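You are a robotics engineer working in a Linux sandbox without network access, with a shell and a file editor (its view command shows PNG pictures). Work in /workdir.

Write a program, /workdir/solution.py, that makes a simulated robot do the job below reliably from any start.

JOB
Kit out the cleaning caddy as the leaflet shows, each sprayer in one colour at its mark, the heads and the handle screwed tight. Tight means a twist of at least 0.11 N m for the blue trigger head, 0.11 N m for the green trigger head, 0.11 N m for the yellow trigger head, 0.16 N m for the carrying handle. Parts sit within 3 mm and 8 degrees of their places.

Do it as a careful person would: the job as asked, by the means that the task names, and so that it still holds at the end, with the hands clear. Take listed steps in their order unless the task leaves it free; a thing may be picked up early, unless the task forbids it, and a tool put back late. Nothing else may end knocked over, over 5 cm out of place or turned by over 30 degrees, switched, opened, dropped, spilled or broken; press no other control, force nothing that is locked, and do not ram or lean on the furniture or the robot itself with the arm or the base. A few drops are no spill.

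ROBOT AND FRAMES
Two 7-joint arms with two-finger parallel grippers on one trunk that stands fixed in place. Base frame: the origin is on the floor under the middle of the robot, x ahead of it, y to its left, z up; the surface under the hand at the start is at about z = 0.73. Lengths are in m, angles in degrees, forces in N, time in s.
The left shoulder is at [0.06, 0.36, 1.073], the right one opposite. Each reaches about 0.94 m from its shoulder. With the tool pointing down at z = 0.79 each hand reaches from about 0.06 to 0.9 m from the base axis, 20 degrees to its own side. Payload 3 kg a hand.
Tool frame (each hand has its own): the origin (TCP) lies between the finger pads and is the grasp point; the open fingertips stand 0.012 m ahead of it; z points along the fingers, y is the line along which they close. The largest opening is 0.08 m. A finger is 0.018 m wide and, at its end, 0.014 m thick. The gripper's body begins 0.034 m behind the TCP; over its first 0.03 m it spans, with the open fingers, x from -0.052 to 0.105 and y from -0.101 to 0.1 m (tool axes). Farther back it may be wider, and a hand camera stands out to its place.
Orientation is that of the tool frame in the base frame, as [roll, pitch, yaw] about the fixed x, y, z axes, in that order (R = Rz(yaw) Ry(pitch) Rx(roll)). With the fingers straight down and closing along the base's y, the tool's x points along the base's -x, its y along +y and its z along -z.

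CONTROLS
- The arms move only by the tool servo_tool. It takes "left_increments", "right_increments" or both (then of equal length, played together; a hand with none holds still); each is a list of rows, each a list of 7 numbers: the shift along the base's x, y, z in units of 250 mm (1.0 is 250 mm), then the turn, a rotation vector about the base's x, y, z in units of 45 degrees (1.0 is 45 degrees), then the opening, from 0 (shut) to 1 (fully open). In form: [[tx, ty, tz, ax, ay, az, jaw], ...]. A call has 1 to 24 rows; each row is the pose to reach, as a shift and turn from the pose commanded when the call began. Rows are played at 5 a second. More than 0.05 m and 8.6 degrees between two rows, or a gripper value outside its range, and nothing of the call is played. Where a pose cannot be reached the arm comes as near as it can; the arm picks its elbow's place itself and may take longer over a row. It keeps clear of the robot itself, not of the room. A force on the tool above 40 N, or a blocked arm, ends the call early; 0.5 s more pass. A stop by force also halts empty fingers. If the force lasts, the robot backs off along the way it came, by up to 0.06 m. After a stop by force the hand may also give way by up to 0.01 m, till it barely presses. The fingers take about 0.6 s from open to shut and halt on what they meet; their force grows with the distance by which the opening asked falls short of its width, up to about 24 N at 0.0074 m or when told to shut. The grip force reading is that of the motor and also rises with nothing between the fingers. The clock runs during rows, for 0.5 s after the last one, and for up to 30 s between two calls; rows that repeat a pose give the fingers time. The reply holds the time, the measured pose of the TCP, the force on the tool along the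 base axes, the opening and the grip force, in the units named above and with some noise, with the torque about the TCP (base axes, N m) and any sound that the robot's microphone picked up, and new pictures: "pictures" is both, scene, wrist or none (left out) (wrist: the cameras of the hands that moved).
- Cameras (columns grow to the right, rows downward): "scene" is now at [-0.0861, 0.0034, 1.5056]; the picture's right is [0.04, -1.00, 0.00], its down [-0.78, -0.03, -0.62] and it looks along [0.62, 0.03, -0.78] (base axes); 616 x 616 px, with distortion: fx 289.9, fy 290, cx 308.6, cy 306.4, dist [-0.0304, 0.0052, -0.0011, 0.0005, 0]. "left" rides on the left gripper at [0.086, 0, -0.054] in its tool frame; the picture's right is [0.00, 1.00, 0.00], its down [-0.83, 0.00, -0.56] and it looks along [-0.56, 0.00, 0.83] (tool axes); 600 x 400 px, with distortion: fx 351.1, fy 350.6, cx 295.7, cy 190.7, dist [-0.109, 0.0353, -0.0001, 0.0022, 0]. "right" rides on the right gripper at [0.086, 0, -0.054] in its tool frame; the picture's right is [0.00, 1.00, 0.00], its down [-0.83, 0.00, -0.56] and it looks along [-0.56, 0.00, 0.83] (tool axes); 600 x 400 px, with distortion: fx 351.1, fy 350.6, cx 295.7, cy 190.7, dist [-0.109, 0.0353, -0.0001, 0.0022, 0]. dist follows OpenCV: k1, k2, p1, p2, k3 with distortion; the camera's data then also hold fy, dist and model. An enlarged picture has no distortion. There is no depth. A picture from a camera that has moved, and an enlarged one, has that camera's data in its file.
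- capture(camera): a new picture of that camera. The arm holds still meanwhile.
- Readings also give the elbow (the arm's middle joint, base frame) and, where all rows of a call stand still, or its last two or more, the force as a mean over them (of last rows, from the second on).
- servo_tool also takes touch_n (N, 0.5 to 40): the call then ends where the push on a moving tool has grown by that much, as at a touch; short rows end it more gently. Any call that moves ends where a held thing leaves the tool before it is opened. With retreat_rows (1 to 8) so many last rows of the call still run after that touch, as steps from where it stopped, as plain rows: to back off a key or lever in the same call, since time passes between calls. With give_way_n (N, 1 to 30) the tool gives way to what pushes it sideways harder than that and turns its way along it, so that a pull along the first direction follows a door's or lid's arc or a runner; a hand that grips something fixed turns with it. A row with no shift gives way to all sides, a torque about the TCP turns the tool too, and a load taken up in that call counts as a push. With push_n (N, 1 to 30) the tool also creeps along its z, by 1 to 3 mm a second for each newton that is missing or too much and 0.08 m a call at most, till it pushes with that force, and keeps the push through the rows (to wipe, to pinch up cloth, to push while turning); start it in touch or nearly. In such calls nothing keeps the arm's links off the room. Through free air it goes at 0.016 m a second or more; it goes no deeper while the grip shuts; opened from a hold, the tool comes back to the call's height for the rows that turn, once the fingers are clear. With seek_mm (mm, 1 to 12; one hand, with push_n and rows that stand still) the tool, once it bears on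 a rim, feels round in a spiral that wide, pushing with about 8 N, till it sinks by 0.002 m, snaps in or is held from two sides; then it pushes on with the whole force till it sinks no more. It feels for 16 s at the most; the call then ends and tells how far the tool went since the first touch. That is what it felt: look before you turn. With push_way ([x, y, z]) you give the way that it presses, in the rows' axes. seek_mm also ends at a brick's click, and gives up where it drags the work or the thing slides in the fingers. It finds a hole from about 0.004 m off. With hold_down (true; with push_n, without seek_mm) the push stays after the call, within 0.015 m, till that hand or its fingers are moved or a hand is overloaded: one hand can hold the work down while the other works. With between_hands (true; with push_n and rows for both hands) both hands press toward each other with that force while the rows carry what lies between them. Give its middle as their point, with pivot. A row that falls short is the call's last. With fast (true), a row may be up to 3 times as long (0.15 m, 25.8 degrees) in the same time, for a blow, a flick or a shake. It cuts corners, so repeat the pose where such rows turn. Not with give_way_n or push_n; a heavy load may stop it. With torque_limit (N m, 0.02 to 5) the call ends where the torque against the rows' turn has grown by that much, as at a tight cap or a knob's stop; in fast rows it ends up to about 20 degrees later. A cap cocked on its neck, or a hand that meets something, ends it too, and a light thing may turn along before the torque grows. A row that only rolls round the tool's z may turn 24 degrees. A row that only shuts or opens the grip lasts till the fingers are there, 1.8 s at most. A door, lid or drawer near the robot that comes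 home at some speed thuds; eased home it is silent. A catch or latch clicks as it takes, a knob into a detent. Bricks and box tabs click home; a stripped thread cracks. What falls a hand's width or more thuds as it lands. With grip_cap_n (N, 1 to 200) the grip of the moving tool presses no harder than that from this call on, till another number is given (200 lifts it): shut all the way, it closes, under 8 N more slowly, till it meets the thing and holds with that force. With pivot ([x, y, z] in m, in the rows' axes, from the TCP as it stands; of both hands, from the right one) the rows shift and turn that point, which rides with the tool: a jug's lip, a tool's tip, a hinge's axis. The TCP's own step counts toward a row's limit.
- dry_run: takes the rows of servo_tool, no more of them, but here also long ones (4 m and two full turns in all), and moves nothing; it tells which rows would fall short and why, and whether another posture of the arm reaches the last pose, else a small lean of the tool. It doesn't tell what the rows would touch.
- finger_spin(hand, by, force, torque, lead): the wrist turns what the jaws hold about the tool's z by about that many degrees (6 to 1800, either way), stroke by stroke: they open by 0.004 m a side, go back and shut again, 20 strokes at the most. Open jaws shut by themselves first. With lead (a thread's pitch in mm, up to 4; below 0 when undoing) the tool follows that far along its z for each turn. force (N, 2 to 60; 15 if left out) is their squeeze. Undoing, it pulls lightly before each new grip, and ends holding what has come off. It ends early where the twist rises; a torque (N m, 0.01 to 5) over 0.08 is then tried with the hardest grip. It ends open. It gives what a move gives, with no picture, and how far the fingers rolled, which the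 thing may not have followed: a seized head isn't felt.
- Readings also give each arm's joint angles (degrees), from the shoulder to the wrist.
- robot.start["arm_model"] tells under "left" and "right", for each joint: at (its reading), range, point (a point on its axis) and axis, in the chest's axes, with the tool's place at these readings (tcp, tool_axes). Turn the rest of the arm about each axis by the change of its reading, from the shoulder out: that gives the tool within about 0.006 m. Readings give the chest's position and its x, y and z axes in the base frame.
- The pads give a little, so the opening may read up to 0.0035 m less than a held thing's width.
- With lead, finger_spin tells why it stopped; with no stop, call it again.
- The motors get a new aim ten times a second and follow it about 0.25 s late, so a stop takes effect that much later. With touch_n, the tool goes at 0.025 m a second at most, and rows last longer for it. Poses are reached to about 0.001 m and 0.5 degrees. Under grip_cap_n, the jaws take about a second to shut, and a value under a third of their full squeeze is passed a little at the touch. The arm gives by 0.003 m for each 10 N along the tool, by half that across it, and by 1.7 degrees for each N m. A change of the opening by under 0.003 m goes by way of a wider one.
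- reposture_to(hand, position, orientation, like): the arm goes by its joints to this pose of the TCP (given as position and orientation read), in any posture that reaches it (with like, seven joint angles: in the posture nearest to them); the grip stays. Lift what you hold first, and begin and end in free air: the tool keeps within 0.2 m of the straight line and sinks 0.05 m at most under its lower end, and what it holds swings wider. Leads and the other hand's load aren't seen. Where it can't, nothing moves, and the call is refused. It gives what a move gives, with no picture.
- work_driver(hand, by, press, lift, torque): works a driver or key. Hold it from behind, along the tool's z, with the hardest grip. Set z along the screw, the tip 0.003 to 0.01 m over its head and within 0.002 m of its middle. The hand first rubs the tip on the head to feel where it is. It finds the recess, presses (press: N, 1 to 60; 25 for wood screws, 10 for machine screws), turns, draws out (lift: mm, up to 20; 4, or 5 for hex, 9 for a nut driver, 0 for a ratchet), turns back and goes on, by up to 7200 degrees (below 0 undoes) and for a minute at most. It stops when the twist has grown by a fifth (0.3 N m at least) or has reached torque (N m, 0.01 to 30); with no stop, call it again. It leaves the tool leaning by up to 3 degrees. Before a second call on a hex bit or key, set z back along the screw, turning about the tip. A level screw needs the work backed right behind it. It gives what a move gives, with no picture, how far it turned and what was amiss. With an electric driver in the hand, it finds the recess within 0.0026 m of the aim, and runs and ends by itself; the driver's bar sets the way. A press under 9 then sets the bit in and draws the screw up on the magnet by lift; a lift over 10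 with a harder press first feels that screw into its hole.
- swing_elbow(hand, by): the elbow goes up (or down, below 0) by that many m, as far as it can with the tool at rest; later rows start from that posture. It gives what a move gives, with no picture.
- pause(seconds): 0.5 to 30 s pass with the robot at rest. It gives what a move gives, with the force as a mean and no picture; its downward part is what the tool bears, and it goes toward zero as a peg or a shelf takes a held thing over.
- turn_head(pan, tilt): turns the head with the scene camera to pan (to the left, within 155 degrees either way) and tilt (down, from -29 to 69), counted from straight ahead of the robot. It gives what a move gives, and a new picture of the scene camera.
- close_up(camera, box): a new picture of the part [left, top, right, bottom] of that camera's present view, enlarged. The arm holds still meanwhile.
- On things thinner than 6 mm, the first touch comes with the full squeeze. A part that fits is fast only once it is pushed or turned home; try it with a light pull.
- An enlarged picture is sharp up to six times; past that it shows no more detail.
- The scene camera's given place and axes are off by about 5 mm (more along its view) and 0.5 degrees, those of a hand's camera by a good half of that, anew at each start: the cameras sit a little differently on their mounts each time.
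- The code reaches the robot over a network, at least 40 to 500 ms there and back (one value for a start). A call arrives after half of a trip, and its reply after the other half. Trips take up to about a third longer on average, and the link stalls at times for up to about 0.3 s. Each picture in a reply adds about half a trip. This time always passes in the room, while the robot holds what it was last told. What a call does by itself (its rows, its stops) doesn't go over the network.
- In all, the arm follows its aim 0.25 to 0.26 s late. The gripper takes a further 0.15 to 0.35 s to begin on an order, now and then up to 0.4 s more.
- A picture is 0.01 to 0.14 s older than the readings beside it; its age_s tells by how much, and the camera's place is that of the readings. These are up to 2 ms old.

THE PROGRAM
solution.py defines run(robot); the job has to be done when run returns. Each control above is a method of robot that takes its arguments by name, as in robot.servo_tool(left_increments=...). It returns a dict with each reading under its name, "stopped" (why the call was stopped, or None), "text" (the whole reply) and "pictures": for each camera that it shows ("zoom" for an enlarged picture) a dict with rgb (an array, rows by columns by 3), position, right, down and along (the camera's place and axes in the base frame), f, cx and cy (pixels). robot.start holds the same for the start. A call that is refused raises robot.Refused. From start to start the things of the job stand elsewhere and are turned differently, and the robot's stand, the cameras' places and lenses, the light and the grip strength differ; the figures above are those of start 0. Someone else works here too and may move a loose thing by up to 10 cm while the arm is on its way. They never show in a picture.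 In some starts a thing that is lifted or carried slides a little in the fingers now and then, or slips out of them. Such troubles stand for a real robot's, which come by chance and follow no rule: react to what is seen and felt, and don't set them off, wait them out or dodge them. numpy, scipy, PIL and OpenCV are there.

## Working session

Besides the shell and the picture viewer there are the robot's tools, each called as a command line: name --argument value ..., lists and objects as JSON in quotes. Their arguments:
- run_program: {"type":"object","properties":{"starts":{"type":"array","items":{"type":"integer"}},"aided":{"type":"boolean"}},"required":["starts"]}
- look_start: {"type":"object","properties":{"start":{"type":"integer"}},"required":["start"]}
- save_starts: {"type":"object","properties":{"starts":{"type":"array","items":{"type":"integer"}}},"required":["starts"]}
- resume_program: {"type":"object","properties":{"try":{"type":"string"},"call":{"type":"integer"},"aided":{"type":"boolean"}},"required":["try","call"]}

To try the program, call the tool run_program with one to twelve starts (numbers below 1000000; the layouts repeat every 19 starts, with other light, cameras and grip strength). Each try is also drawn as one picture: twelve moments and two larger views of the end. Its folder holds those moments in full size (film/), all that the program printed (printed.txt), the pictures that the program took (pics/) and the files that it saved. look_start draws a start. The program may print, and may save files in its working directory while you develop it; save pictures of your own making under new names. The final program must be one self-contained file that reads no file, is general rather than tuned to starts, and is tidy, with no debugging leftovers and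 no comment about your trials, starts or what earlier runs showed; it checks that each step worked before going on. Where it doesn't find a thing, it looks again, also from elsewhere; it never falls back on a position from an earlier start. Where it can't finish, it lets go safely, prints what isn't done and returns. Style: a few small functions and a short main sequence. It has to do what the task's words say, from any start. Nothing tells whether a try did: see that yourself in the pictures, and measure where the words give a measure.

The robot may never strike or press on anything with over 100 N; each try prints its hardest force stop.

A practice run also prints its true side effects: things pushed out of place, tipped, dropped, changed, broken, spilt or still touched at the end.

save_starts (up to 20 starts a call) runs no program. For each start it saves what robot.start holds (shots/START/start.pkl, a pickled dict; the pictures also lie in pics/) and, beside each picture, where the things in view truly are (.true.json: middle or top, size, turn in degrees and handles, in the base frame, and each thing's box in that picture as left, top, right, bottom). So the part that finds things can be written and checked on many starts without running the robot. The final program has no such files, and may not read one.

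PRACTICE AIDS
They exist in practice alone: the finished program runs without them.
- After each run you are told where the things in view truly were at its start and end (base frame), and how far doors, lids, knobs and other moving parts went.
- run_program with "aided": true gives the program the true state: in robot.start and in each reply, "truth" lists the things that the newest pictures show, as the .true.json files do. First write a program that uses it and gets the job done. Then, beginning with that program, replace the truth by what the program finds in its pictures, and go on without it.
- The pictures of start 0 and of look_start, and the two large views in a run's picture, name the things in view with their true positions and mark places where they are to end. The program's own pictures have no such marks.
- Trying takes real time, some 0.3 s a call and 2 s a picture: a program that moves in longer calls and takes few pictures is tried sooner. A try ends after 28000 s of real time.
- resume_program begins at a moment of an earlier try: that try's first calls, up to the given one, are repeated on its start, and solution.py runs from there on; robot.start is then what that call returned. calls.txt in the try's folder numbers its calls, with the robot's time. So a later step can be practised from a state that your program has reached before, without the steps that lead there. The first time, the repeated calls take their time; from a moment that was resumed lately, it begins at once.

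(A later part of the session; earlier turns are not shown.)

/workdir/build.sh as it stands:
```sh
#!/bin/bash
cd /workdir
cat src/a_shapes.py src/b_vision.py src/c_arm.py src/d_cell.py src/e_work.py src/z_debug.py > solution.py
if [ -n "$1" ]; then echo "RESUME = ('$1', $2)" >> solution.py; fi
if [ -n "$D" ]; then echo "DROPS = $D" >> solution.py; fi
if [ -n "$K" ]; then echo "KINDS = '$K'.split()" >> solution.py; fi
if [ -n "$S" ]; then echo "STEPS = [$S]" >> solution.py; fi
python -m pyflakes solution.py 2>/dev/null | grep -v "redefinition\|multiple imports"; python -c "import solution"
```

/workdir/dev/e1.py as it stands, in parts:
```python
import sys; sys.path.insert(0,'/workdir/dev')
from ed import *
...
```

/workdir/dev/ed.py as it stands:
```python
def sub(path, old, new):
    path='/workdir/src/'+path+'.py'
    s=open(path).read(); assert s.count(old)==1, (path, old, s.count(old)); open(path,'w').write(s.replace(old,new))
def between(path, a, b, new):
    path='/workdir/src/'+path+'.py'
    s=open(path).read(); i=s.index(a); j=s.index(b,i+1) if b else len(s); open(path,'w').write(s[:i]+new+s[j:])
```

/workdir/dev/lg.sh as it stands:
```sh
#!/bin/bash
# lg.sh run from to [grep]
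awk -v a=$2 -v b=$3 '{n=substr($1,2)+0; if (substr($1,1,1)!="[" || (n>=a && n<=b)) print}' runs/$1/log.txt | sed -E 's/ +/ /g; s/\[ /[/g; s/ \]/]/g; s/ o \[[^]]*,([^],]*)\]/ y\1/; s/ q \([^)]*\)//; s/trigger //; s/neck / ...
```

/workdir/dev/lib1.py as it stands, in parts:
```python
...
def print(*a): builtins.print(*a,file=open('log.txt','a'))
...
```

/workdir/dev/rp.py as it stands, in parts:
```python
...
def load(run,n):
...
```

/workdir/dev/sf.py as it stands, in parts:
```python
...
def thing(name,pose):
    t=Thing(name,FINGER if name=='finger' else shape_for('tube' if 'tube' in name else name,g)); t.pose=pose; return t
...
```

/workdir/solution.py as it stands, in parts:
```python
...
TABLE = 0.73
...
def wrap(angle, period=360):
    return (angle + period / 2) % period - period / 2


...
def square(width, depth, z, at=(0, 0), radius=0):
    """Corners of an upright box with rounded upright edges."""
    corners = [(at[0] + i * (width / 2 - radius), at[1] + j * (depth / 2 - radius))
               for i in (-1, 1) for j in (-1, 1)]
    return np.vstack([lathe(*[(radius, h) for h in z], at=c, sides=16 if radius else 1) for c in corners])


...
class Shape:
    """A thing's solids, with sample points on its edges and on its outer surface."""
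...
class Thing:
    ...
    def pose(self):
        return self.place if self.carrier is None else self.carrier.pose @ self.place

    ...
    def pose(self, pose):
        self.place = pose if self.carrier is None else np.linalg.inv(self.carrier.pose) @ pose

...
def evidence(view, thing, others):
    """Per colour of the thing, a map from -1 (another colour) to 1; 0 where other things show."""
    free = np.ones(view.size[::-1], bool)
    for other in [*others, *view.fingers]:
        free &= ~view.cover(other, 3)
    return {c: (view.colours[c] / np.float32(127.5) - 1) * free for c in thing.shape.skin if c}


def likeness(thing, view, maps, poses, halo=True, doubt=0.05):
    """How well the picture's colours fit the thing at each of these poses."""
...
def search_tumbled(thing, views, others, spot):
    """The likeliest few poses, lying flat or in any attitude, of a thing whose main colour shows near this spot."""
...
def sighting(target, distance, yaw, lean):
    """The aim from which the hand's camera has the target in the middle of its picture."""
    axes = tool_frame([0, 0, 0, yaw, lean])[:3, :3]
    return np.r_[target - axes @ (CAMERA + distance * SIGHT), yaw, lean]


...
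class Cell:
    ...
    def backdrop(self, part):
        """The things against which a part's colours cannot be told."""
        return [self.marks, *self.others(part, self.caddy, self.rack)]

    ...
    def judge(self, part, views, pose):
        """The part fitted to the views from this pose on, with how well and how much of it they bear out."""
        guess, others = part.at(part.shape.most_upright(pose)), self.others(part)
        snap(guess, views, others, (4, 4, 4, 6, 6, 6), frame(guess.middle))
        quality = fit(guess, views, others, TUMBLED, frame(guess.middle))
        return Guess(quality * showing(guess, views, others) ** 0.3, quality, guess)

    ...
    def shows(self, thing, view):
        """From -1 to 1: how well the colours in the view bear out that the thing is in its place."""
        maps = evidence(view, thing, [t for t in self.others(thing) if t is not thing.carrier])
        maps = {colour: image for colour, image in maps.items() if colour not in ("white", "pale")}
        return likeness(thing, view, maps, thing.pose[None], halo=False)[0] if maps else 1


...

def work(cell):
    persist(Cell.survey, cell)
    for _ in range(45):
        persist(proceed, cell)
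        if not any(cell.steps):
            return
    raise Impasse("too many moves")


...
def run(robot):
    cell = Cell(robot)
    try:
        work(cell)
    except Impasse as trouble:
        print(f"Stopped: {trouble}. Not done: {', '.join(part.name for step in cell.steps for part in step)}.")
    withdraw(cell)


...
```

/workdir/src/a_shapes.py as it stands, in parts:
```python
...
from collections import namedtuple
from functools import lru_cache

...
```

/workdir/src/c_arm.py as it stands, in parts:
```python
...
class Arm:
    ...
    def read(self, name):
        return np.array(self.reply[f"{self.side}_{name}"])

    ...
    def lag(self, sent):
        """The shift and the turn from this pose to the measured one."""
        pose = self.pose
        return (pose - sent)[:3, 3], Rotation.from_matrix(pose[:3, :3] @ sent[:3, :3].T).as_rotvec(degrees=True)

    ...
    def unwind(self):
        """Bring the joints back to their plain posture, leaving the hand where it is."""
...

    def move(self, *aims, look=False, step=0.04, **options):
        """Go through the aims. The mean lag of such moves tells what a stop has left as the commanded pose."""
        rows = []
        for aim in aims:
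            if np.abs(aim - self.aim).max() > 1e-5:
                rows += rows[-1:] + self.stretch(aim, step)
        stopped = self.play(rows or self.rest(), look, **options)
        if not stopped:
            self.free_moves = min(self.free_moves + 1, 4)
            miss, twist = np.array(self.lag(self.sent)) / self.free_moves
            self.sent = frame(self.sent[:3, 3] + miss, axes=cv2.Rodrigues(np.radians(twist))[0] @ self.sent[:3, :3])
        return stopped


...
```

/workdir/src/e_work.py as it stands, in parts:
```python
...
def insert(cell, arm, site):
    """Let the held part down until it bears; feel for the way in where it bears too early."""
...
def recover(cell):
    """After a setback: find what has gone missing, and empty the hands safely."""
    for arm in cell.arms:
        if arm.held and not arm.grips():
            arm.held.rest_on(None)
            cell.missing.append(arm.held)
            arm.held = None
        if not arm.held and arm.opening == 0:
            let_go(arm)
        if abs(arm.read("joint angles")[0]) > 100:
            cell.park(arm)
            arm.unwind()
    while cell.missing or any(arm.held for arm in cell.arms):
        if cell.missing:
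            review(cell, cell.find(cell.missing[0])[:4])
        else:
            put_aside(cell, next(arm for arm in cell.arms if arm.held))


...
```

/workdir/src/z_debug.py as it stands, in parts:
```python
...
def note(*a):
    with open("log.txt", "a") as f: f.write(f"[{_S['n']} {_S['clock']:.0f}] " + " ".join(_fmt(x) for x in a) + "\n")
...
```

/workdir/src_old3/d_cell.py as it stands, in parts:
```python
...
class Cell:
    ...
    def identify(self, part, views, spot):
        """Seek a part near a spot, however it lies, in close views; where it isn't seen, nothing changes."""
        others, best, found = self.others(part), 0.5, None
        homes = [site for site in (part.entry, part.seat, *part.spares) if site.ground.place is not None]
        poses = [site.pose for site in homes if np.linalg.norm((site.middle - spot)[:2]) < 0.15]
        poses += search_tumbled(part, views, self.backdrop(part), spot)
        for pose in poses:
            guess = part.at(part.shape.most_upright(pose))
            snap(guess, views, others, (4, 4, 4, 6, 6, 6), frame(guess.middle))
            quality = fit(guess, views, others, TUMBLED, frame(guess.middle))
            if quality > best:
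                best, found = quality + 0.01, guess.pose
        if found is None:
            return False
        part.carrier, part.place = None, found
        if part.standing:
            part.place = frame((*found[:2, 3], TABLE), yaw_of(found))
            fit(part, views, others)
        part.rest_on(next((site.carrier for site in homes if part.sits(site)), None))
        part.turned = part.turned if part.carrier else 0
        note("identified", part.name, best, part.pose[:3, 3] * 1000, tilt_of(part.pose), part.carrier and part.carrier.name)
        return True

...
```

View /workdir/runs/032_start507/film.png

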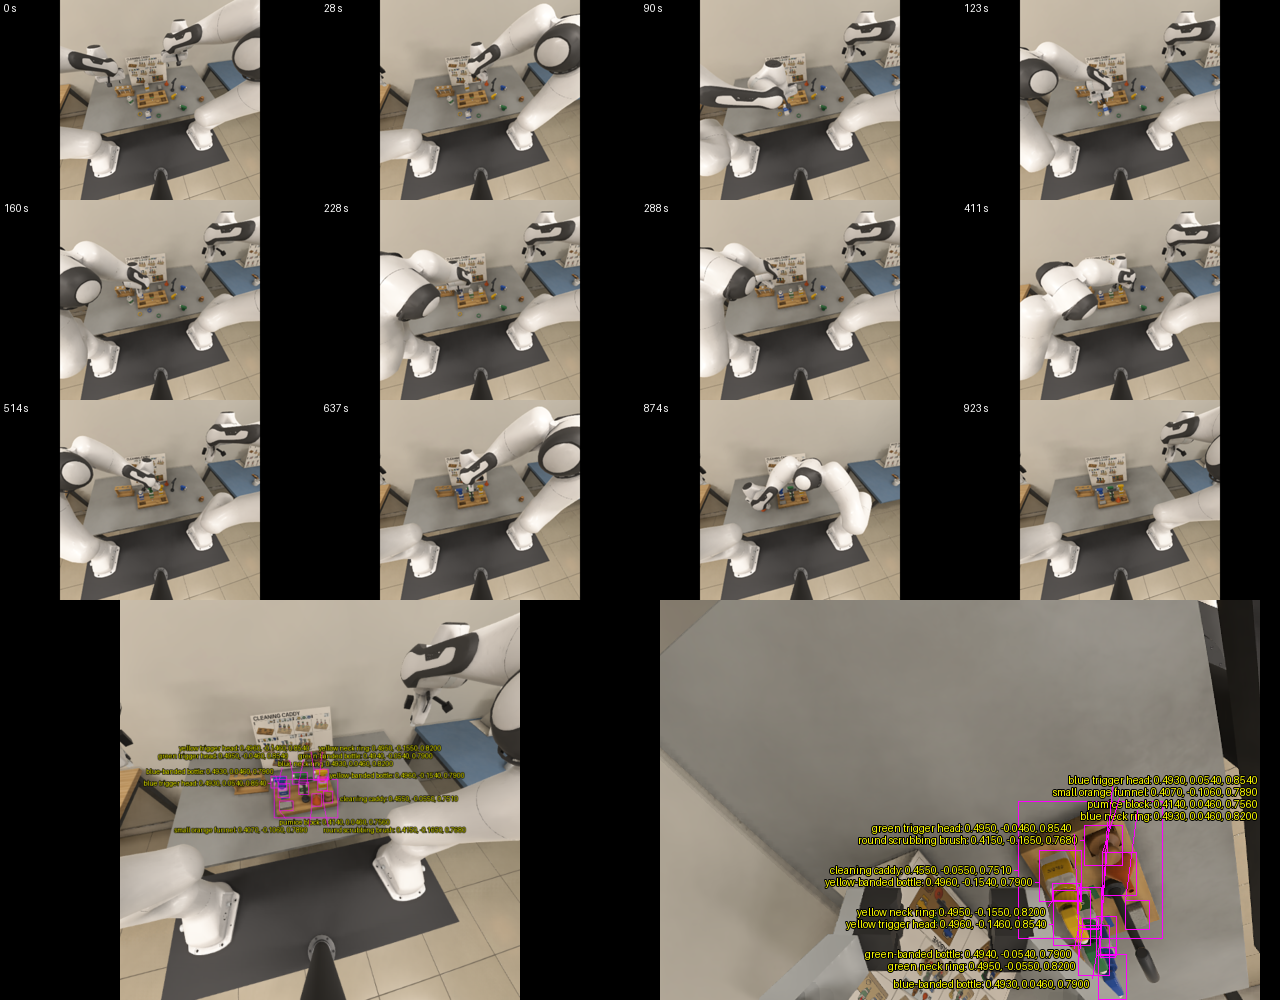

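```bash
cd /workdir; W=40 bash dev/lg.sh 032_start502 0 9999 "plan green head|tightened green"; n=$(bash dev/lg.sh 032_start502 0 9999 "plan green head" | head -1 | sed 's/\[\([0-9]*\).*/\1/'); grep -E "^\[[0-9]+ [0-9]+\] (R|L) " runs/032_start502/log.txt | awk -v a=$n '{k=substr($1,2)+0; if (k>a+3 && k<a+26) print}' | cut -c1-260
```

```text
[93 315] plan green head right 2.15 0.02
[105 346] not tightened green head 140.5
[110 358] not tightened green head 325.1
[115 370] not tightened green head 509.7
[120 380] not tightened green head 694.0
[126 394] tightened green head 752.66 (0
[97 329] R 2  p [0.4475,-0.3179,0.7742] o [-179.7,0.2,7.5] F [-0.3,-0.5,0.3] Tz -0.02 w 19.5 q (109 -43 -118 148 -79 37 -128)  
[98 334] R 22  p [0.4839,0.0859,0.926] o [180.0,0.1,-80.2] F [0.4,0.1,0.2] Tz 0.01 w 19.5 q (163 -55 -104 107 -59 68 -18)  
[99 337] R 6 {'touch_n': 5} p [0.4812,0.0856,0.897] o [180.0,-0.5,-80.7] F [0.0,0.2,0.5] Tz 0.02 w 19.5 q (163 -62 -103 107 -66 71 -15)  
[100 339] R 7 {'touch_n': 4} p [0.4816,0.0856,0.8783] o [180.0,-0.4,-80.7] F [-0.4,0.0,0.6] Tz 0.00 w 19.5 q (163 -67 -102 107 -71 72 -13) 7 (right hand): the force on the tool changed by as much as was a 
[101 340] R 1 {'push_n': 4} p [0.4817,0.0853,0.8781] o [179.9,-0.1,-80.7] F [0.4,0.0,2.0] Tz -0.02 w 19.5 q (163 -67 -102 107 -71 72 -13)  
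[102 343] R 10 {'push_n': 4} p [0.4814,0.085,0.877] o [179.8,-0.2,146.2] F [-1.7,1.9,3.2] Tz 0.02 w 19.5 q (164 -61 -106 108 -66 66 117)  
[103 344] R 2  p [0.4817,0.0843,0.8769] o [179.8,-0.3,146.0] F [-1.8,2.4,3.8] Tz 0.02 w 19.5 q (163 -65 -104 108 -69 69 119)  
[104 345] R 2  p [0.4822,0.0828,0.8775] o [179.5,-0.8,145.1] F [-1.2,3.4,2.0] Tz 0.02 w 19.5 q (163 -63 -105 108 -67 67 119)  
[105 346] R 2  p [0.4832,0.0813,0.8777] o [179.5,-1.1,145.0] F [-1.0,3.3,1.6] Tz 0.00 w 19.5 q (163 -62 -105 109 -66 67 118)  
[106 351] R 17  p [0.4837,0.0842,0.8747] o [179.9,-0.4,-35.2] F [0.3,-0.6,-0.4] Tz 0.01 w 19.5 q (161 -76 -97 107 -79 79 -57)  
[107 355] R 13 {'push_n': 4} p [0.483,0.0845,0.8736] o [180.0,-1.2,145.5] F [-3.7,1.4,1.7] Tz -0.03 w 19.5 q (164 -61 -107 108 -65 66 117)  
[108 356] R 2  p [0.4834,0.0831,0.8736] o [179.9,-1.1,145.7] F [-3.6,2.6,2.7] Tz 0.01 w 19.5 q (163 -64 -104 108 -68 68 118)  
[109 357] R 2  p [0.4845,0.0812,0.8739] o [179.8,-1.4,144.9] F [-3.5,3.5,2.9] Tz 0.01 w 19.5 q (163 -63 -106 108 -66 66 118)  
[110 358] R 2  p [0.4852,0.0801,0.8744] o [179.6,-1.6,144.2] F [-1.1,2.9,1.3] Tz 0.01 w 19.5 q (163 -62 -106 108 -65 65 118)  
[111 363] R 17  p [0.4831,0.0822,0.8735] o [179.9,-0.7,-35.4] F [0.4,0.5,-0.9] Tz 0.03 w 19.5 q (161 -75 -97 107 -78 79 -57)  
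[112 366] R 13 {'push_n': 4} p [0.4817,0.0837,0.8722] o [179.9,-1.4,145.3] F [-2.4,4.1,3.7] Tz -0.01 w 19.5 q (164 -61 -107 108 -64 65 117)  
[113 368] R 2  p [0.4823,0.082,0.8724] o [179.6,-1.4,145.3] F [-1.0,3.8,2.3] Tz 0.02 w 19.5 q (163 -63 -106 108 -67 66 118)  
[114 369] R 2  p [0.4828,0.0801,0.8729] o [179.3,-1.9,144.4] F [-1.3,4.3,1.9] Tz 0.05 w 19.5 q (163 -62 -106 109 -66 65 118)  
[115 370] R 2  p [0.4833,0.0795,0.8732] o [179.3,-1.9,144.4] F [-1.8,4.7,2.0] Tz 0.01 w 19.5 q (163 -62 -106 109 -66 65 118)  
[116 374] R 17  p [0.483,0.0839,0.8724] o [179.9,-0.9,-35.6] F [0.5,0.1,0.1] Tz 0.03 w 19.5 q (162 -75 -98 107 -78 78 -56)  
[117 378] R 13 {'push_n': 4} p [0.4824,0.0834,0.8715] o [179.8,-1.8,145.1] F [-2.4,2.5,1.1] Tz 0.02 w 19.5 q (164 -61 -107 108 -64 64 117)  
[118 379] R 2  p [0.4832,0.0829,0.8715] o [179.8,-1.7,145.1] F [-2.8,1.4,1.7] Tz 0.00 w 19.5 q (163 -64 -105 108 -67 67 118)  
```

```bash
cd /workdir; cat > dev/t_q1.py <<'EOF'
import re,glob,sys
import numpy as np
for run in sorted(glob.glob('/workdir/runs/'+sys.argv[1]+'*')):
    cur={'L':0,'R':0}; out=[]; seg=None
    for l in open(run+'/log.txt'):
        m=re.match(r'\[(\d+) \d+\] ([LR]) .* q \(([^)]*)\)',l)
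        if m:
            q=[int(x) for x in m[3].split()]; cur[m[2]]=q[0]
            if seg and m[2]==seg[1]: seg[3].append(q[0])
        m=re.match(r'\[(\d+) \d+\] plan (.*?) (left|right)',l)
        if m:
            s=m[3][0].upper(); seg=[m[2].split()[-1] if 'tube' not in m[2] else 'tube',s,cur[s],[],m[1]]; out.append(seg)
    print(run[-3:],' '.join(f"{s[0]}@{s[4]}:{s[1]}{s[2]}>{max(s[3],key=abs)}" for s in out if s[3] and max(map(abs,s[3]))>120))
EOF
python dev/t_q1.py 032; python dev/t_q1.py 031;  grep -E "^\[[0-9]+ [0-9]+\] (R) " runs/032_start502/log.txt | head -20| cut -c1-200 | sed 's/F.*q/q/'
```

```text
500 handle@169:R55>153
501 brush@201:R33>155
502 head@93:R43>164
503 
504 
505 tube@86:L50>130
506 
507 
508 
509 head@116:R76>154
410 
411 tube@184:L48>163 tube@232:L126>153
412 handle@228:R48>137
413 head@113:R83>159
414 
415 
416 head@92:R30>145 pumice@286:R-62>-122
417 
418 tube@133:R94>163 tube@185:R156>163
426 head@92:R41>164
[1 4] R 15  p [0.4793,-0.5191,1.0987] o [-180.0,0.1,-119.9] q (3 -19 -22 134 -8 64 -74)  
[6 15] R 10  p [0.3936,-0.2612,1.1222] o [-179.8,-24.0,179.9] q (4 -22 7 131 7 94 10)  
[7 18] R 7  p [0.5955,-0.2588,1.0928] o [179.8,-6.4,-179.8] q (3 2 7 111 1 72 9)  
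[8 20] R 10  p [0.4082,-0.4881,1.0733] o [180.0,0.3,-120.1] q (-3 -32 -15 149 -9 63 -72)  
[9 22] R 3  p [0.4785,-0.5222,1.0996] o [179.9,-0.1,-120.1] q (-1 -19 -18 133 -6 64 -75)  
[12 29] R 16  p [0.503,0.0293,0.9628] o [-180.0,-0.2,-45.1] q (31 14 10 116 -3 49 -91)  
[13 32] R 13  p [0.4361,0.0875,0.9611] o [-179.9,-19.9,-130.2] q (48 24 1 98 0 76 0)  
[14 36] R 13  p [0.3692,0.1455,0.9621] o [-180.0,0.0,145.1] q (62 14 -3 116 1 49 92)  
[15 42] R 18  p [0.4798,-0.5174,1.0992] o [179.8,0.4,-119.8] q (43 -35 -55 132 -29 71 -56)  
[95 324] R 21  p [0.4476,-0.319,0.8169] o [179.8,0.2,7.0] q (101 -38 -107 151 -70 39 -133)  
[96 327] R 12 {'touch_n': 6} p [0.4462,-0.3168,0.7741] o [179.8,0.2,7.5] q (110 -42 -118 148 -79 37 -127)  
[97 329] R 2  p [0.4475,-0.3179,0.7742] o [-179.7,0.2,7.5] q (109 -43 -118 148 -79 37 -128)  
[98 334] R 22  p [0.4839,0.0859,0.926] o [180.0,0.1,-80.2] q (163 -55 -104 107 -59 68 -18)  
[99 337] R 6 {'touch_n': 5} p [0.4812,0.0856,0.897] o [180.0,-0.5,-80.7] q (163 -62 -103 107 -66 71 -15)  
[100 339] R 7 {'touch_n': 4} p [0.4816,0.0856,0.8783] o [180.0,-0.4,-80.7] q (163 -67 -102 107 -71 72 -13) 7 (right hand): the force on the tool changed by as much as w
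[101 340] R 1 {'push_n': 4} p [0.4817,0.0853,0.8781] o [179.9,-0.1,-80.7] q (163 -67 -102 107 -71 72 -13)  
[102 343] R 10 {'push_n': 4} p [0.4814,0.085,0.877] o [179.8,-0.2,146.2] q (164 -61 -106 108 -66 66 117)  
[103 344] R 2  p [0.4817,0.0843,0.8769] o [179.8,-0.3,146.0] q (163 -65 -104 108 -69 69 119)  
[104 345] R 2  p [0.4822,0.0828,0.8775] o [179.5,-0.8,145.1] q (163 -63 -105 108 -67 67 119)  
[105 346] R 2  p [0.4832,0.0813,0.8777] o [179.5,-1.1,145.0] q (163 -62 -105 109 -66 67 118)  
```

```bash
cd /workdir; python - <<'EOF'
import pickle,numpy as np
for n in (102,103,107):
    r=pickle.load(open(f'runs/032_start502/call{n:04d}.pkl','rb'))
    a=r['args'][1]; print(np.round(np.array(a['right_increments'])[-1]*[250,250,250,45,45,45,80],1)); print(r['text'][:700] if n==102 else r['stopped'])
st=pickle.load(open('runs/032_start502/call0000.pkl','rb'))
print(st['arm_model']['right']['range'])
EOF
```

```text
[   0.     0.     0.    -0.    -0.  -141.7    0. ]
clock: 342.7
left_position: [0.4788, 0.5229, 1.0999]
left_orientation: [-179.9, 0.2, 119.8]
left_force: [0.2, 0.0, 0.1]
left_ft_torque: [0.0, 0.0, 0.01]
left_opening: 0.0251
left_grasp_force: 0.1
left_joint angles: [-22.1, -18.2, 0.7, 133.9, 0.4, 64.4, -81.8]
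left_elbow: [0.0377, 0.3515, 1.3997]
right_position: [0.4814, 0.085, 0.877]
right_orientation: [179.8, -0.2, 146.2]
right_force: [-1.7, 1.9, 3.2]
right_ft_torque: [0.12, 0.03, 0.02]
right_opening: 0.0195
right_grasp_force: 29.0
right_joint angles: [164.6, -61.7, -106.5, 108.6, -66.3, 66.9, 117.9]
right_elbow: [0.3609, -0.3622, 1.2014]
right hand out of reach, approached as far as the arm can: row 10 (row 10: joint 1, 7 at its end (1 is 
[ 0.   0.   0.  -0.3 -0.  -2.5  0. ]
None
[   0.    0.    0.    0.    0. -185.    0.]
None
[[-164.0, 164.0], [-99.0, 99.0], [-164.0, 164.0], [6.0, 174.0], [-164.0, 164.0], [-33.0, 179.0], [-209.0, 119.0]]
```

```bash
cd /workdir; cat > dev/t_q1.py <<'EOF'
import re,glob,sys
import numpy as np
rows=[]
for run in sorted(sum([glob.glob('/workdir/runs/'+a+'*') for a in sys.argv[1:]],[])):
    cur={'L':[0]*7,'R':[0]*7}; seg=None
    for l in open(run+'/log.txt'):
        m=re.match(r'\[(\d+) \d+\] ([LR]) .* q \(([^)]*)\)',l)
        if m:
            q=[int(x) for x in m[3].split()]; cur[m[2]]=q
            if seg and m[2]==seg[1]: seg[3].append(q)
        m=re.match(r'\[(\d+) \d+\] plan (.*?) (left|right)',l)
        if m:
            s=m[3][0].upper(); seg=[m[2].split()[-1] if 'tube' not in m[2] else 'tube',s,cur[s],[],m[1],run[-12:]]; rows.append(seg)
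rows=[r for r in rows if r[3]]
a=np.array([[abs(r[2][0]),r[2][1],abs(r[2][2]),max(abs(q[0]) for q in r[3]),max(abs(q[2]) for q in r[3])] for r in rows])
for lo,hi in ((0,10),(10,20),(20,30),(30,40),(40,50),(50,70),(70,200)):
    k=(a[:,2]>=lo)&(a[:,2]<hi); print(lo,hi,k.sum(),(a[k,3]>120).sum(), (a[k,4]>80).sum())
for r in rows:
    if max(abs(q[0]) for q in r[3])>120: print(r[5],r[4],r[0],r[1],r[2][:3],[tuple(q[:3]) for q in r[3][:4]])
EOF
python dev/t_q1.py 030 031 032
```

```text
0 10 132 0 5
10 20 144 3 4
20 30 99 1 2
30 40 59 2 3
40 50 49 6 10
50 70 49 6 13
70 200 22 4 6
030_start402 116 head R [33, -28, -48] [(98, -10, -112), (121, -21, -140), (121, -21, -139), (69, 3, -24)]
030_start403 113 head R [84, 25, -46] [(82, 16, -43), (71, 25, -30), (71, 24, -30), (130, -20, -88)]
030_start403 207 pumice L [-33, -18, 11] [(-82, -65, 129), (-86, -70, 132), (-86, -70, 132), (-122, -17, 136)]
030_start404 71 tube L [76, 33, -46] [(124, 14, -103), (88, 11, -66), (89, 11, -67), (78, 37, -46)]
030_start404 244 pumice L [-40, -19, 18] [(-70, -60, 133), (-77, -65, 137), (-77, -65, 137), (-124, -39, 139)]
030_start405 169 handle R [60, 22, -32] [(56, -14, -48), (60, -3, -51), (60, -3, -51), (79, -4, -50)]
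030_start408 206 brush R [52, 17, -15] [(29, 14, -22), (25, 22, -15), (25, 22, -15), (48, 12, -18)]
030_start408 295 funnel L [99, 31, -127] [(139, 60, -80), (129, 72, -62), (125, 74, -60), (125, 74, -60)]
031_start411 184 tube L [48, 29, -41] [(12, 29, -2), (4, 39, 8), (5, 45, 6), (21, 24, -12)]
031_start411 232 tube L [126, -43, -104] [(152, -75, -116), (150, -77, -118), (150, -77, -118), (150, -77, -118)]
031_start412 228 handle R [48, -39, -58] [(101, -32, -93), (109, -33, -105), (109, -33, -105), (94, -3, -53)]
031_start413 113 head R [83, 6, -50] [(53, -31, -97), (71, -32, -118), (71, -32, -118), (135, -37, -102)]
031_start416 92 head R [30, -27, -46] [(25, 4, -26), (16, 15, -12), (16, 15, -11), (63, -10, -38)]
031_start416 286 pumice R [-62, 58, 67] [(-44, 76, 70), (-47, 78, 68), (-47, 77, 68), (-33, 75, 74)]
031_start418 133 tube R [94, 49, -71] [(91, 41, -50), (108, 66, -61), (101, 71, -59), (101, 70, -59)]
031_start418 185 tube R [156, -37, -115] [(163, -81, -91), (75, -80, -60)]
031_start426 92 head R [41, -33, -54] [(102, -33, -108), (113, -38, -122), (113, -38, -122), (163, -55, -104)]
032_start500 169 handle R [55, 21, -28] [(51, -13, -42), (54, -3, -45), (54, -3, -44), (70, -3, -41)]
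032_start501 201 brush R [33, -28, -48] [(114, -28, -126), (121, -33, -135), (121, -33, -134), (154, -39, -122)]
032_start502 93 head R [43, -35, -55] [(101, -38, -107), (110, -42, -118), (109, -43, -118), (163, -55, -104)]
032_start505 86 tube L [50, -42, -59] [(99, -5, -85), (130, -15, -119), (130, -15, -119), (87, 22, -54)]
032_start509 116 head R [76, 10, -39] [(78, 4, -48), (58, 16, -20), (58, 16, -20), (106, -21, -69)]
```

```bash
cd /workdir; cp -r src src_old4; cat > dev/e2.py <<'EOF'
import sys; sys.path.insert(0,'/workdir/dev')
from ed import *
sub('e_work','''            arm.unwind()
''','''            arm.unwind()
        elif abs(arm.read("joint angles")[2]) > 30:
            arm.raise_elbow()
''')
sub('c_arm','''    def move(self, *aims''','''    def raise_elbow(self):
        with suppress(self.robot.Refused):
            self.reply = self.robot.swing_elbow(hand=self.side, by=0.2)
        note("elbow", self.side, self.read("joint angles"), self.read("elbow"), self.lag(self.sent), self.reply["text"][-200:])

    def move(self, *aims''')
sub('a_shapes','''from functools import''','''from contextlib import suppress
from functools import''')
EOF
python dev/e2.py; S=3 ./build.sh 032_start502 93; ls runs/032_start502/state*
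```

```text
runs/032_start502/state0018.pkl
runs/032_start502/state0026.pkl
runs/032_start502/state0035.pkl
runs/032_start502/state0043.pkl
runs/032_start502/state0051.pkl
runs/032_start502/state0060.pkl
runs/032_start502/state0069.pkl
runs/032_start502/state0077.pkl
runs/032_start502/state0085.pkl
runs/032_start502/state0093.pkl
runs/032_start502/state0128.pkl
runs/032_start502/state0152.pkl
runs/032_start502/state0182.pkl
runs/032_start502/state0216.pkl
runs/032_start502/state0225.pkl
runs/032_start502/state0235.pkl
```

resume_program --try "032_start502" --call 93

```text
start 502: the program ran to its end; ended at 546 s after 78 calls; force stops 0; side effects: none; picture: runs/033_start502/film.png
truly, at the start (base frame, m): cleaning caddy middle [0.442, 0.089, 0.751], turned -95.0 degrees; blue-banded bottle middle [0.433, 0.612, 0.782], turned -110.0 degrees; blue neck ring middle [0.352, 0.559, 0.734], turned 111.0 degrees; dip tube middle [0.537, 0.423, 0.797], turned -86.0 degrees; green-banded bottle middle [0.63, 0.338, 0.782], turned 114.0 degrees; green neck ring middle [0.453, 0.443, 0.734], turned -177.0 degrees; dip tube middle [0.541, 0.373, 0.797], turned -86.0 degrees; yellow-banded bottle middle [0.391, 0.297, 0.782], turned -174.0 degrees; yellow neck ring middle [0.303, 0.336, 0.734], turned 62.0 degrees; dip tube middle [0.544, 0.323, 0.797], turned -86.0 degrees; pumice block middle [0.497, -0.25, 0.748], turned 5.0 degrees; round scrubbing brush middle [0.419, -0.4, 0.76], turned -130.0 degrees; small orange funnel middle [0.312, -0.146, 0.759], turned 138.0 degrees; blue trigger head middle [0.445, -0.14, 0.756], turned 76.0 degrees; green trigger head middle [0.438, -0.321, 0.756], turned 8.0 degrees; yellow trigger head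 middle [0.294, -0.042, 0.756], turned -177.0 degrees
truly, at the end (base frame, m): cleaning caddy middle [0.442, 0.089, 0.751], turned -95.0 degrees; blue-banded bottle middle [0.491, 0.185, 0.79], turned -98.0 degrees; blue neck ring middle [0.491, 0.185, 0.82], turned 100.0 degrees; green-banded bottle middle [0.481, 0.086, 0.79], turned 82.0 degrees; green neck ring middle [0.481, 0.086, 0.82], turned 173.0 degrees; yellow-banded bottle middle [0.472, -0.014, 0.79], turned 171.0 degrees; yellow neck ring middle [0.472, -0.014, 0.82], turned 56.0 degrees; pumice block middle [0.497, -0.25, 0.748], turned 5.0 degrees; round scrubbing brush middle [0.419, -0.4, 0.76], turned -130.0 degrees; small orange funnel middle [0.312, -0.146, 0.759], turned 138.0 degrees; blue trigger head middle [0.492, 0.194, 0.854], turned -96.0 degrees; green trigger head middle [0.482, 0.094, 0.854], turned -95.0 degrees; yellow trigger head middle [0.473, -0.005, 0.854], turned -97.0 degrees; carrying handle middle [0.589, -0.066, 0.807], turned -123.0 degrees; tube rack middle [0.54, 0.372, 0.783], turned -85.0 degrees
```

```bash
cd /workdir; grep -A3 "elbow" runs/033_start502/log.txt | cut -c1-250 | head -30; grep -E "^\[[0-9]+ [0-9]+\] (R) " runs/033_start502/log.txt | head -12| cut -c1-200 | sed 's/F.*q/q/'; W=60 bash dev/lg.sh 033_start502 0 999 tightened
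```

```text
[94 317] elbow left [ 27.5  15.6  14.9 125.5  -6.4  39.6  11.6] [0.19 0.27 1.36] ([ 0.  0. -0.] [-0.  -0.  -0.1])  132.6, -29.1, 71.3, -56.7]
right_elbow: [0.0028, -0.5055, 1.3605]
chest position: [0.0002, -0.0001, 1.0732]
chest axes: [[1.0, 0.0, 0.0], [0.0, 1.0, 0.0], [0.0, 0.0, 1.0]]
head pan, tilt: [8.5, 51.5]
[95 318] elbow right [  6.5 -20.2 -24.9 133.9  -9.   64.9 -73.1] [ 0.03 -0.4   1.39] ([ 0.  0. -0.] [ 0.11 -0.01 -0.05]) out of reach, approached as far as the arm can: row 1
chest position: [0.0003, 0.0004, 1.0732]
chest axes: [[1.0, 0.0, -0.0001], [0.0, 1.0, -0.0005], [0.0001, 0.0005, 1.0]]
head pan, tilt: [8.5, 51.5]
[97 327] R 21  p [0.4478,-0.3191,0.8172] o [180.0,0.0,7.3] q (36 9 -27 157 15 15 -192)  
[98 331] R 12 {'touch_n': 6} p [0.445,-0.3182,0.775] o [180.0,0.0,7.3] q (22 17 -10 155 22 8 -197)  
[99 332] R 2  p [0.4463,-0.3201,0.7739] o [180.0,0.0,7.3] q (21 17 -10 155 22 8 -198)  
[100 338] R 22  p [0.4835,0.0862,0.9255] o [179.9,0.1,-80.3] q (47 21 -1 112 0 46 -53)  
[101 340] R 6 {'touch_n': 5} p [0.4804,0.0867,0.8965] o [179.9,-0.9,-80.3] q (47 24 -1 112 0 43 -52)  
[102 343] R 7 {'touch_n': 4} p [0.481,0.087,0.8781] o [179.9,-0.9,-80.7] q (47 26 0 112 0 41 -52) 7 (right hand): the force on the tool changed by as much as was a 
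[103 344] R 1 {'push_n': 4} p [0.4813,0.0864,0.8777] o [179.9,-0.4,-80.7] q (47 26 0 112 0 41 -52)  
[104 346] R 10 {'push_n': 4} p [0.4812,0.0865,0.8767] o [180.0,0.0,137.4] q (68 28 -22 112 15 42 79)  
[105 352] R 17  p [0.4824,0.0864,0.8772] o [-179.9,0.1,-42.3] q (42 26 4 113 -3 40 -89)  
[106 355] R 13 {'push_n': 4} p [0.4821,0.0868,0.8757] o [-179.6,-0.1,137.6] q (68 28 -23 112 16 42 78)  
[107 361] R 17  p [0.4823,0.0863,0.8736] o [179.9,0.0,-42.5] q (42 26 4 113 -2 40 -89)  
[108 364] R 12 {'push_n': 4} p [0.4825,0.0866,0.872] o [180.0,0.0,137.3] q (69 29 -23 112 17 41 78)  
[116 384] tightened green head 735.69 (0 0 0.05 0.21 0.30)
[138 449] tightened yellow head 737.63 (0 0 -0.02 0.24 0.35)
[168 538] tightened blue head 737.17 (0 0 0.01 0.24 0.28)
```

```bash
cd /workdir; cat > final.sh <<'EOF'
#!/bin/bash
cd /workdir
cat src/a_shapes.py src/b_vision.py src/c_arm.py src/d_cell.py src/e_work.py | grep -v '^ *note(' | grep -v 'self\.debug' > solution.py
python -m pyflakes solution.py; python -c "import solution"; awk 'length>120{print FILENAME": "FNR": "length}' solution.py; wc solution.py
EOF
chmod +x final.sh; ./final.sh; awk 'length>120{print FNR": "$0}' solution.py; python - <<'EOF'
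import ast,re,collections
s=open('/workdir/solution.py').read(); t=ast.parse(s)
names=collections.Counter(re.findall(r'[A-Za-z_]\w*',s))
for n in ast.walk(t):
    if isinstance(n,(ast.FunctionDef,ast.ClassDef)):
        if names[n.name]<2: print('unused',n.name)
        if isinstance(n,ast.FunctionDef) and n.end_lineno-n.lineno>26: print('long',n.name,n.end_lineno-n.lineno)
        if isinstance(n,ast.FunctionDef) and not ast.get_docstring(n) and n.end_lineno-n.lineno>4 and n.name!='__init__': print('nodoc',n.name)
    if isinstance(n,ast.Assign):
        for x in ast.walk(n.targets[0]):
            if isinstance(x,ast.Name) and names[x.id]<2: print('unused var',x.id)
            if isinstance(x,ast.Attribute) and names[x.attr]<2: print('unused attr',x.attr)
print(sum(isinstance(n,ast.FunctionDef) for n in ast.walk(t)))
EOF
python -m pyflakes --version; python -m pycodestyle --version
```

```text
solution.py: 169: 121
solution.py: 295: 124
solution.py: 653: 137
solution.py: 1243: 121
solution.py: 1258: 124
solution.py: 1348: 121
solution.py: 1362: 122
 1949 11866 96692 solution.py
169:         self.leeway = np.clip(1.7 / self.radius, 14, 45) if period else 0  # how far off a first guess at its turn may be
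295:     return Shape(("stone", np.vstack([square(59.8, 34.8, (2, 34.2), radius=2.7), square(55.6, 30.6, (0, 36.2), radius=1)])),
653:         rows = rows[(abs(rows - best)[:, :2].max(1) > 1.5 * step) | (abs(wrap(rows[:, 2] - best[0, 2], shape.period or 1)) > 2.5 * turn)]
1243:         colour = np.mean([likeness(guess, view, evidence(view, guess, self.backdrop(part)), guess.pose[None], halo=False)
1258:         guesses = [self.judge(part, views, pose) for pose in poses + search_tumbled(part, views, self.backdrop(part), spot)]
1348:             if not thing.carrier and np.linalg.norm((thing.middle - spot)[:2]) < 0.25 and self.shows(thing, view) < -0.3:
1362:     return [sighting(np.array([x, y * arm.outwards, TABLE]), 0.48, yaw * arm.outwards, lean) for x, y, yaw, lean in spots]
nodoc frame
nodoc caddy_shape
nodoc rack_shape
nodoc leaflet_shape
nodoc bottle_shape
nodoc head_shape
long fit 42
long search 28
long search_tumbled 35
long plan_move 31
nodoc work
unused run
nodoc run
nodoc pixels
nodoc sort_colours
nodoc ranked
nodoc room
196
python3.13: No module named pyflakes
python3.13: No module named pyflakes
python3.13: No module named pycodestyle
```

```bash
cd /workdir; cat > dev/e3.py <<'EOF'
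import sys; sys.path.insert(0,'/workdir/dev')
from ed import *
sub('a_shapes','''if period else 0  # how far off a first guess at its turn may be''','''if period else 0  # how far off a first guess may be turned''')
sub('a_shapes','''    return Shape(("stone", np.vstack([square(59.8, 34.8, (2, 34.2), radius=2.7), square(55.6, 30.6, (0, 36.2), radius=1)])),
                 period=180, flips=4)''','''    corners = np.vstack([square(59.8, 34.8, (2, 34.2), radius=2.7), square(55.6, 30.6, (0, 36.2), radius=1)])
    return Shape(("stone", corners), period=180, flips=4)''')
sub('b_vision','''        rows = rows[(abs(rows - best)[:, :2].max(1) > 1.5 * step) | (abs(wrap(rows[:, 2] - best[0, 2], shape.period or 1)) > 2.5 * turn)]
''','''        off = rows - best
        rows = rows[(abs(off[:, :2]).max(1) > 1.5 * step) | (abs(wrap(off[:, 2], shape.period or 1)) > 2.5 * turn)]
''')
sub('d_cell','''        colour = np.mean([likeness(guess, view, evidence(view, guess, self.backdrop(part)), guess.pose[None], halo=False)
                          for view in views])
''','''        maps = (evidence(view, guess, self.backdrop(part)) for view in views)
        colour = np.mean([likeness(guess, *seen, guess.pose[None], halo=False) for seen in zip(views, maps)])
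''')
sub('d_cell','''        guesses = [self.judge(part, views, pose) for pose in poses + search_tumbled(part, views, self.backdrop(part), spot)]
''','''        poses += search_tumbled(part, views, self.backdrop(part), spot)
        guesses = [self.judge(part, views, pose) for pose in poses]
''')
sub('d_cell','''            if not thing.carrier and np.linalg.norm((thing.middle - spot)[:2]) < 0.25 and self.shows(thing, view) < -0.3:
''','''            near = np.linalg.norm((thing.middle - spot)[:2]) < 0.25
            if near and not thing.carrier and self.shows(thing, view) < -0.3:
''')
sub('d_cell','''    return [sighting(np.array([x, y * arm.outwards, TABLE]), 0.48, yaw * arm.outwards, lean) for x, y, yaw, lean in spots]''',
'''    return [sighting(np.array([x, y * arm.outwards, TABLE]), 0.48, yaw * arm.outwards, lean)
            for x, y, yaw, lean in spots]''')
sub('c_arm','''        note("elbow", self.side, self.read("joint angles"), self.read("elbow"), self.lag(self.sent), self.reply["text"][-200:])
''','''        note("elbow", self.side, self.read("joint angles"), self.lag(self.sent))
''')
sub('c_arm','''    def raise_elbow(self):
''','''    def raise_elbow(self):
        """Bring the elbow back up, where the clearances take it to be."""
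''')
sub('e_work','''    except Impasse as trouble:''','''    except (Impasse, robot.Refused) as trouble:''')
sub('e_work','''def work(cell):
''','''def work(cell):
    """Find all things, then go through the leaflet's steps."""
''')
EOF
python dev/e3.py; cat > dev/lint.py <<'EOF'
import dis,builtins,types,sys,ast,re
sys.path.insert(0,'/workdir'); import solution as m
s=open('/workdir/solution.py').read(); used=set()
def walk(c):
    for i in dis.get_instructions(c):
        if i.opname in('LOAD_GLOBAL','LOAD_NAME'):
            used.add(i.argval)
            if i.opname=='LOAD_GLOBAL' and not hasattr(m,i.argval) and not hasattr(builtins,i.argval): print('undefined',i.argval,c.co_name)
    st={i.argval for i in dis.get_instructions(c) if i.opname=='STORE_FAST'}; ld=set()
    for i in dis.get_instructions(c):
        if 'LOAD_FAST' in i.opname: ld|=set(i.argval) if isinstance(i.argval,tuple) else {i.argval}
    for n in (st|set(c.co_varnames[:c.co_argcount]))-ld-{'_'}-set(c.co_cellvars): print('unused local',n,c.co_name)
    for k in c.co_consts:
        if isinstance(k,types.CodeType): walk(k)
walk(compile(s,'s','exec'))
print('unused globals',[n for n in vars(m) if n not in used and not n.startswith('__')])
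t=ast.parse(s); defs={n.name for n in ast.walk(t) if isinstance(n,ast.FunctionDef)}|{n.attr for n in ast.walk(t) if isinstance(n,ast.Attribute) and isinstance(n.ctx,ast.Store)}
print('attrs',sorted({n.attr for n in ast.walk(t) if isinstance(n,ast.Attribute) and n.attr not in defs and not (isinstance(n.value,ast.Name) and n.value.id in('np','cv2','itertools','Rotation'))}))
EOF
sed -i 's/python -m pyflakes solution.py;/python dev\/lint.py;/' final.sh; ./final.sh
```

```text
unused local self squared
unused globals ['run']
attrs ['Refused', 'T', '_replace', 'all', 'any', 'append', 'argmax', 'arm', 'as_matrix', 'as_rotvec', 'astype', 'back', 'capture', 'choice', 'clip', 'close_up', 'cost', 'default_rng', 'depth', 'dirichlet', 'equations', 'extend', 'fromkeys', 'get', 'holds', 'inv', 'item', 'items', 'join', 'max', 'mean', 'merit', 'min', 'more_holds', 'neighbors', 'norm', 'normal', 'part', 'pick', 'point', 'pop', 'quality', 'query', 'ravel', 'remove', 'reposture_to', 'reshape', 'round', 'servo_tool', 'setdefault', 'setter', 'short', 'simplices', 'site', 'skew', 'solve', 'sort', 'start', 'steady', 'sum', 'swing_elbow', 'thing', 'tolist', 'transpose', 'turn', 'twist', 'uniform', 'values', 'width']
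 1955 11900 96923 solution.py
```

```bash
cd /workdir; rm -f runs/02[0-9]_*/call0[0-9][0-9][1-9].pkl.bak; D=3 ./build.sh; tail -1 solution.py
```

```text
DROPS = 3
```

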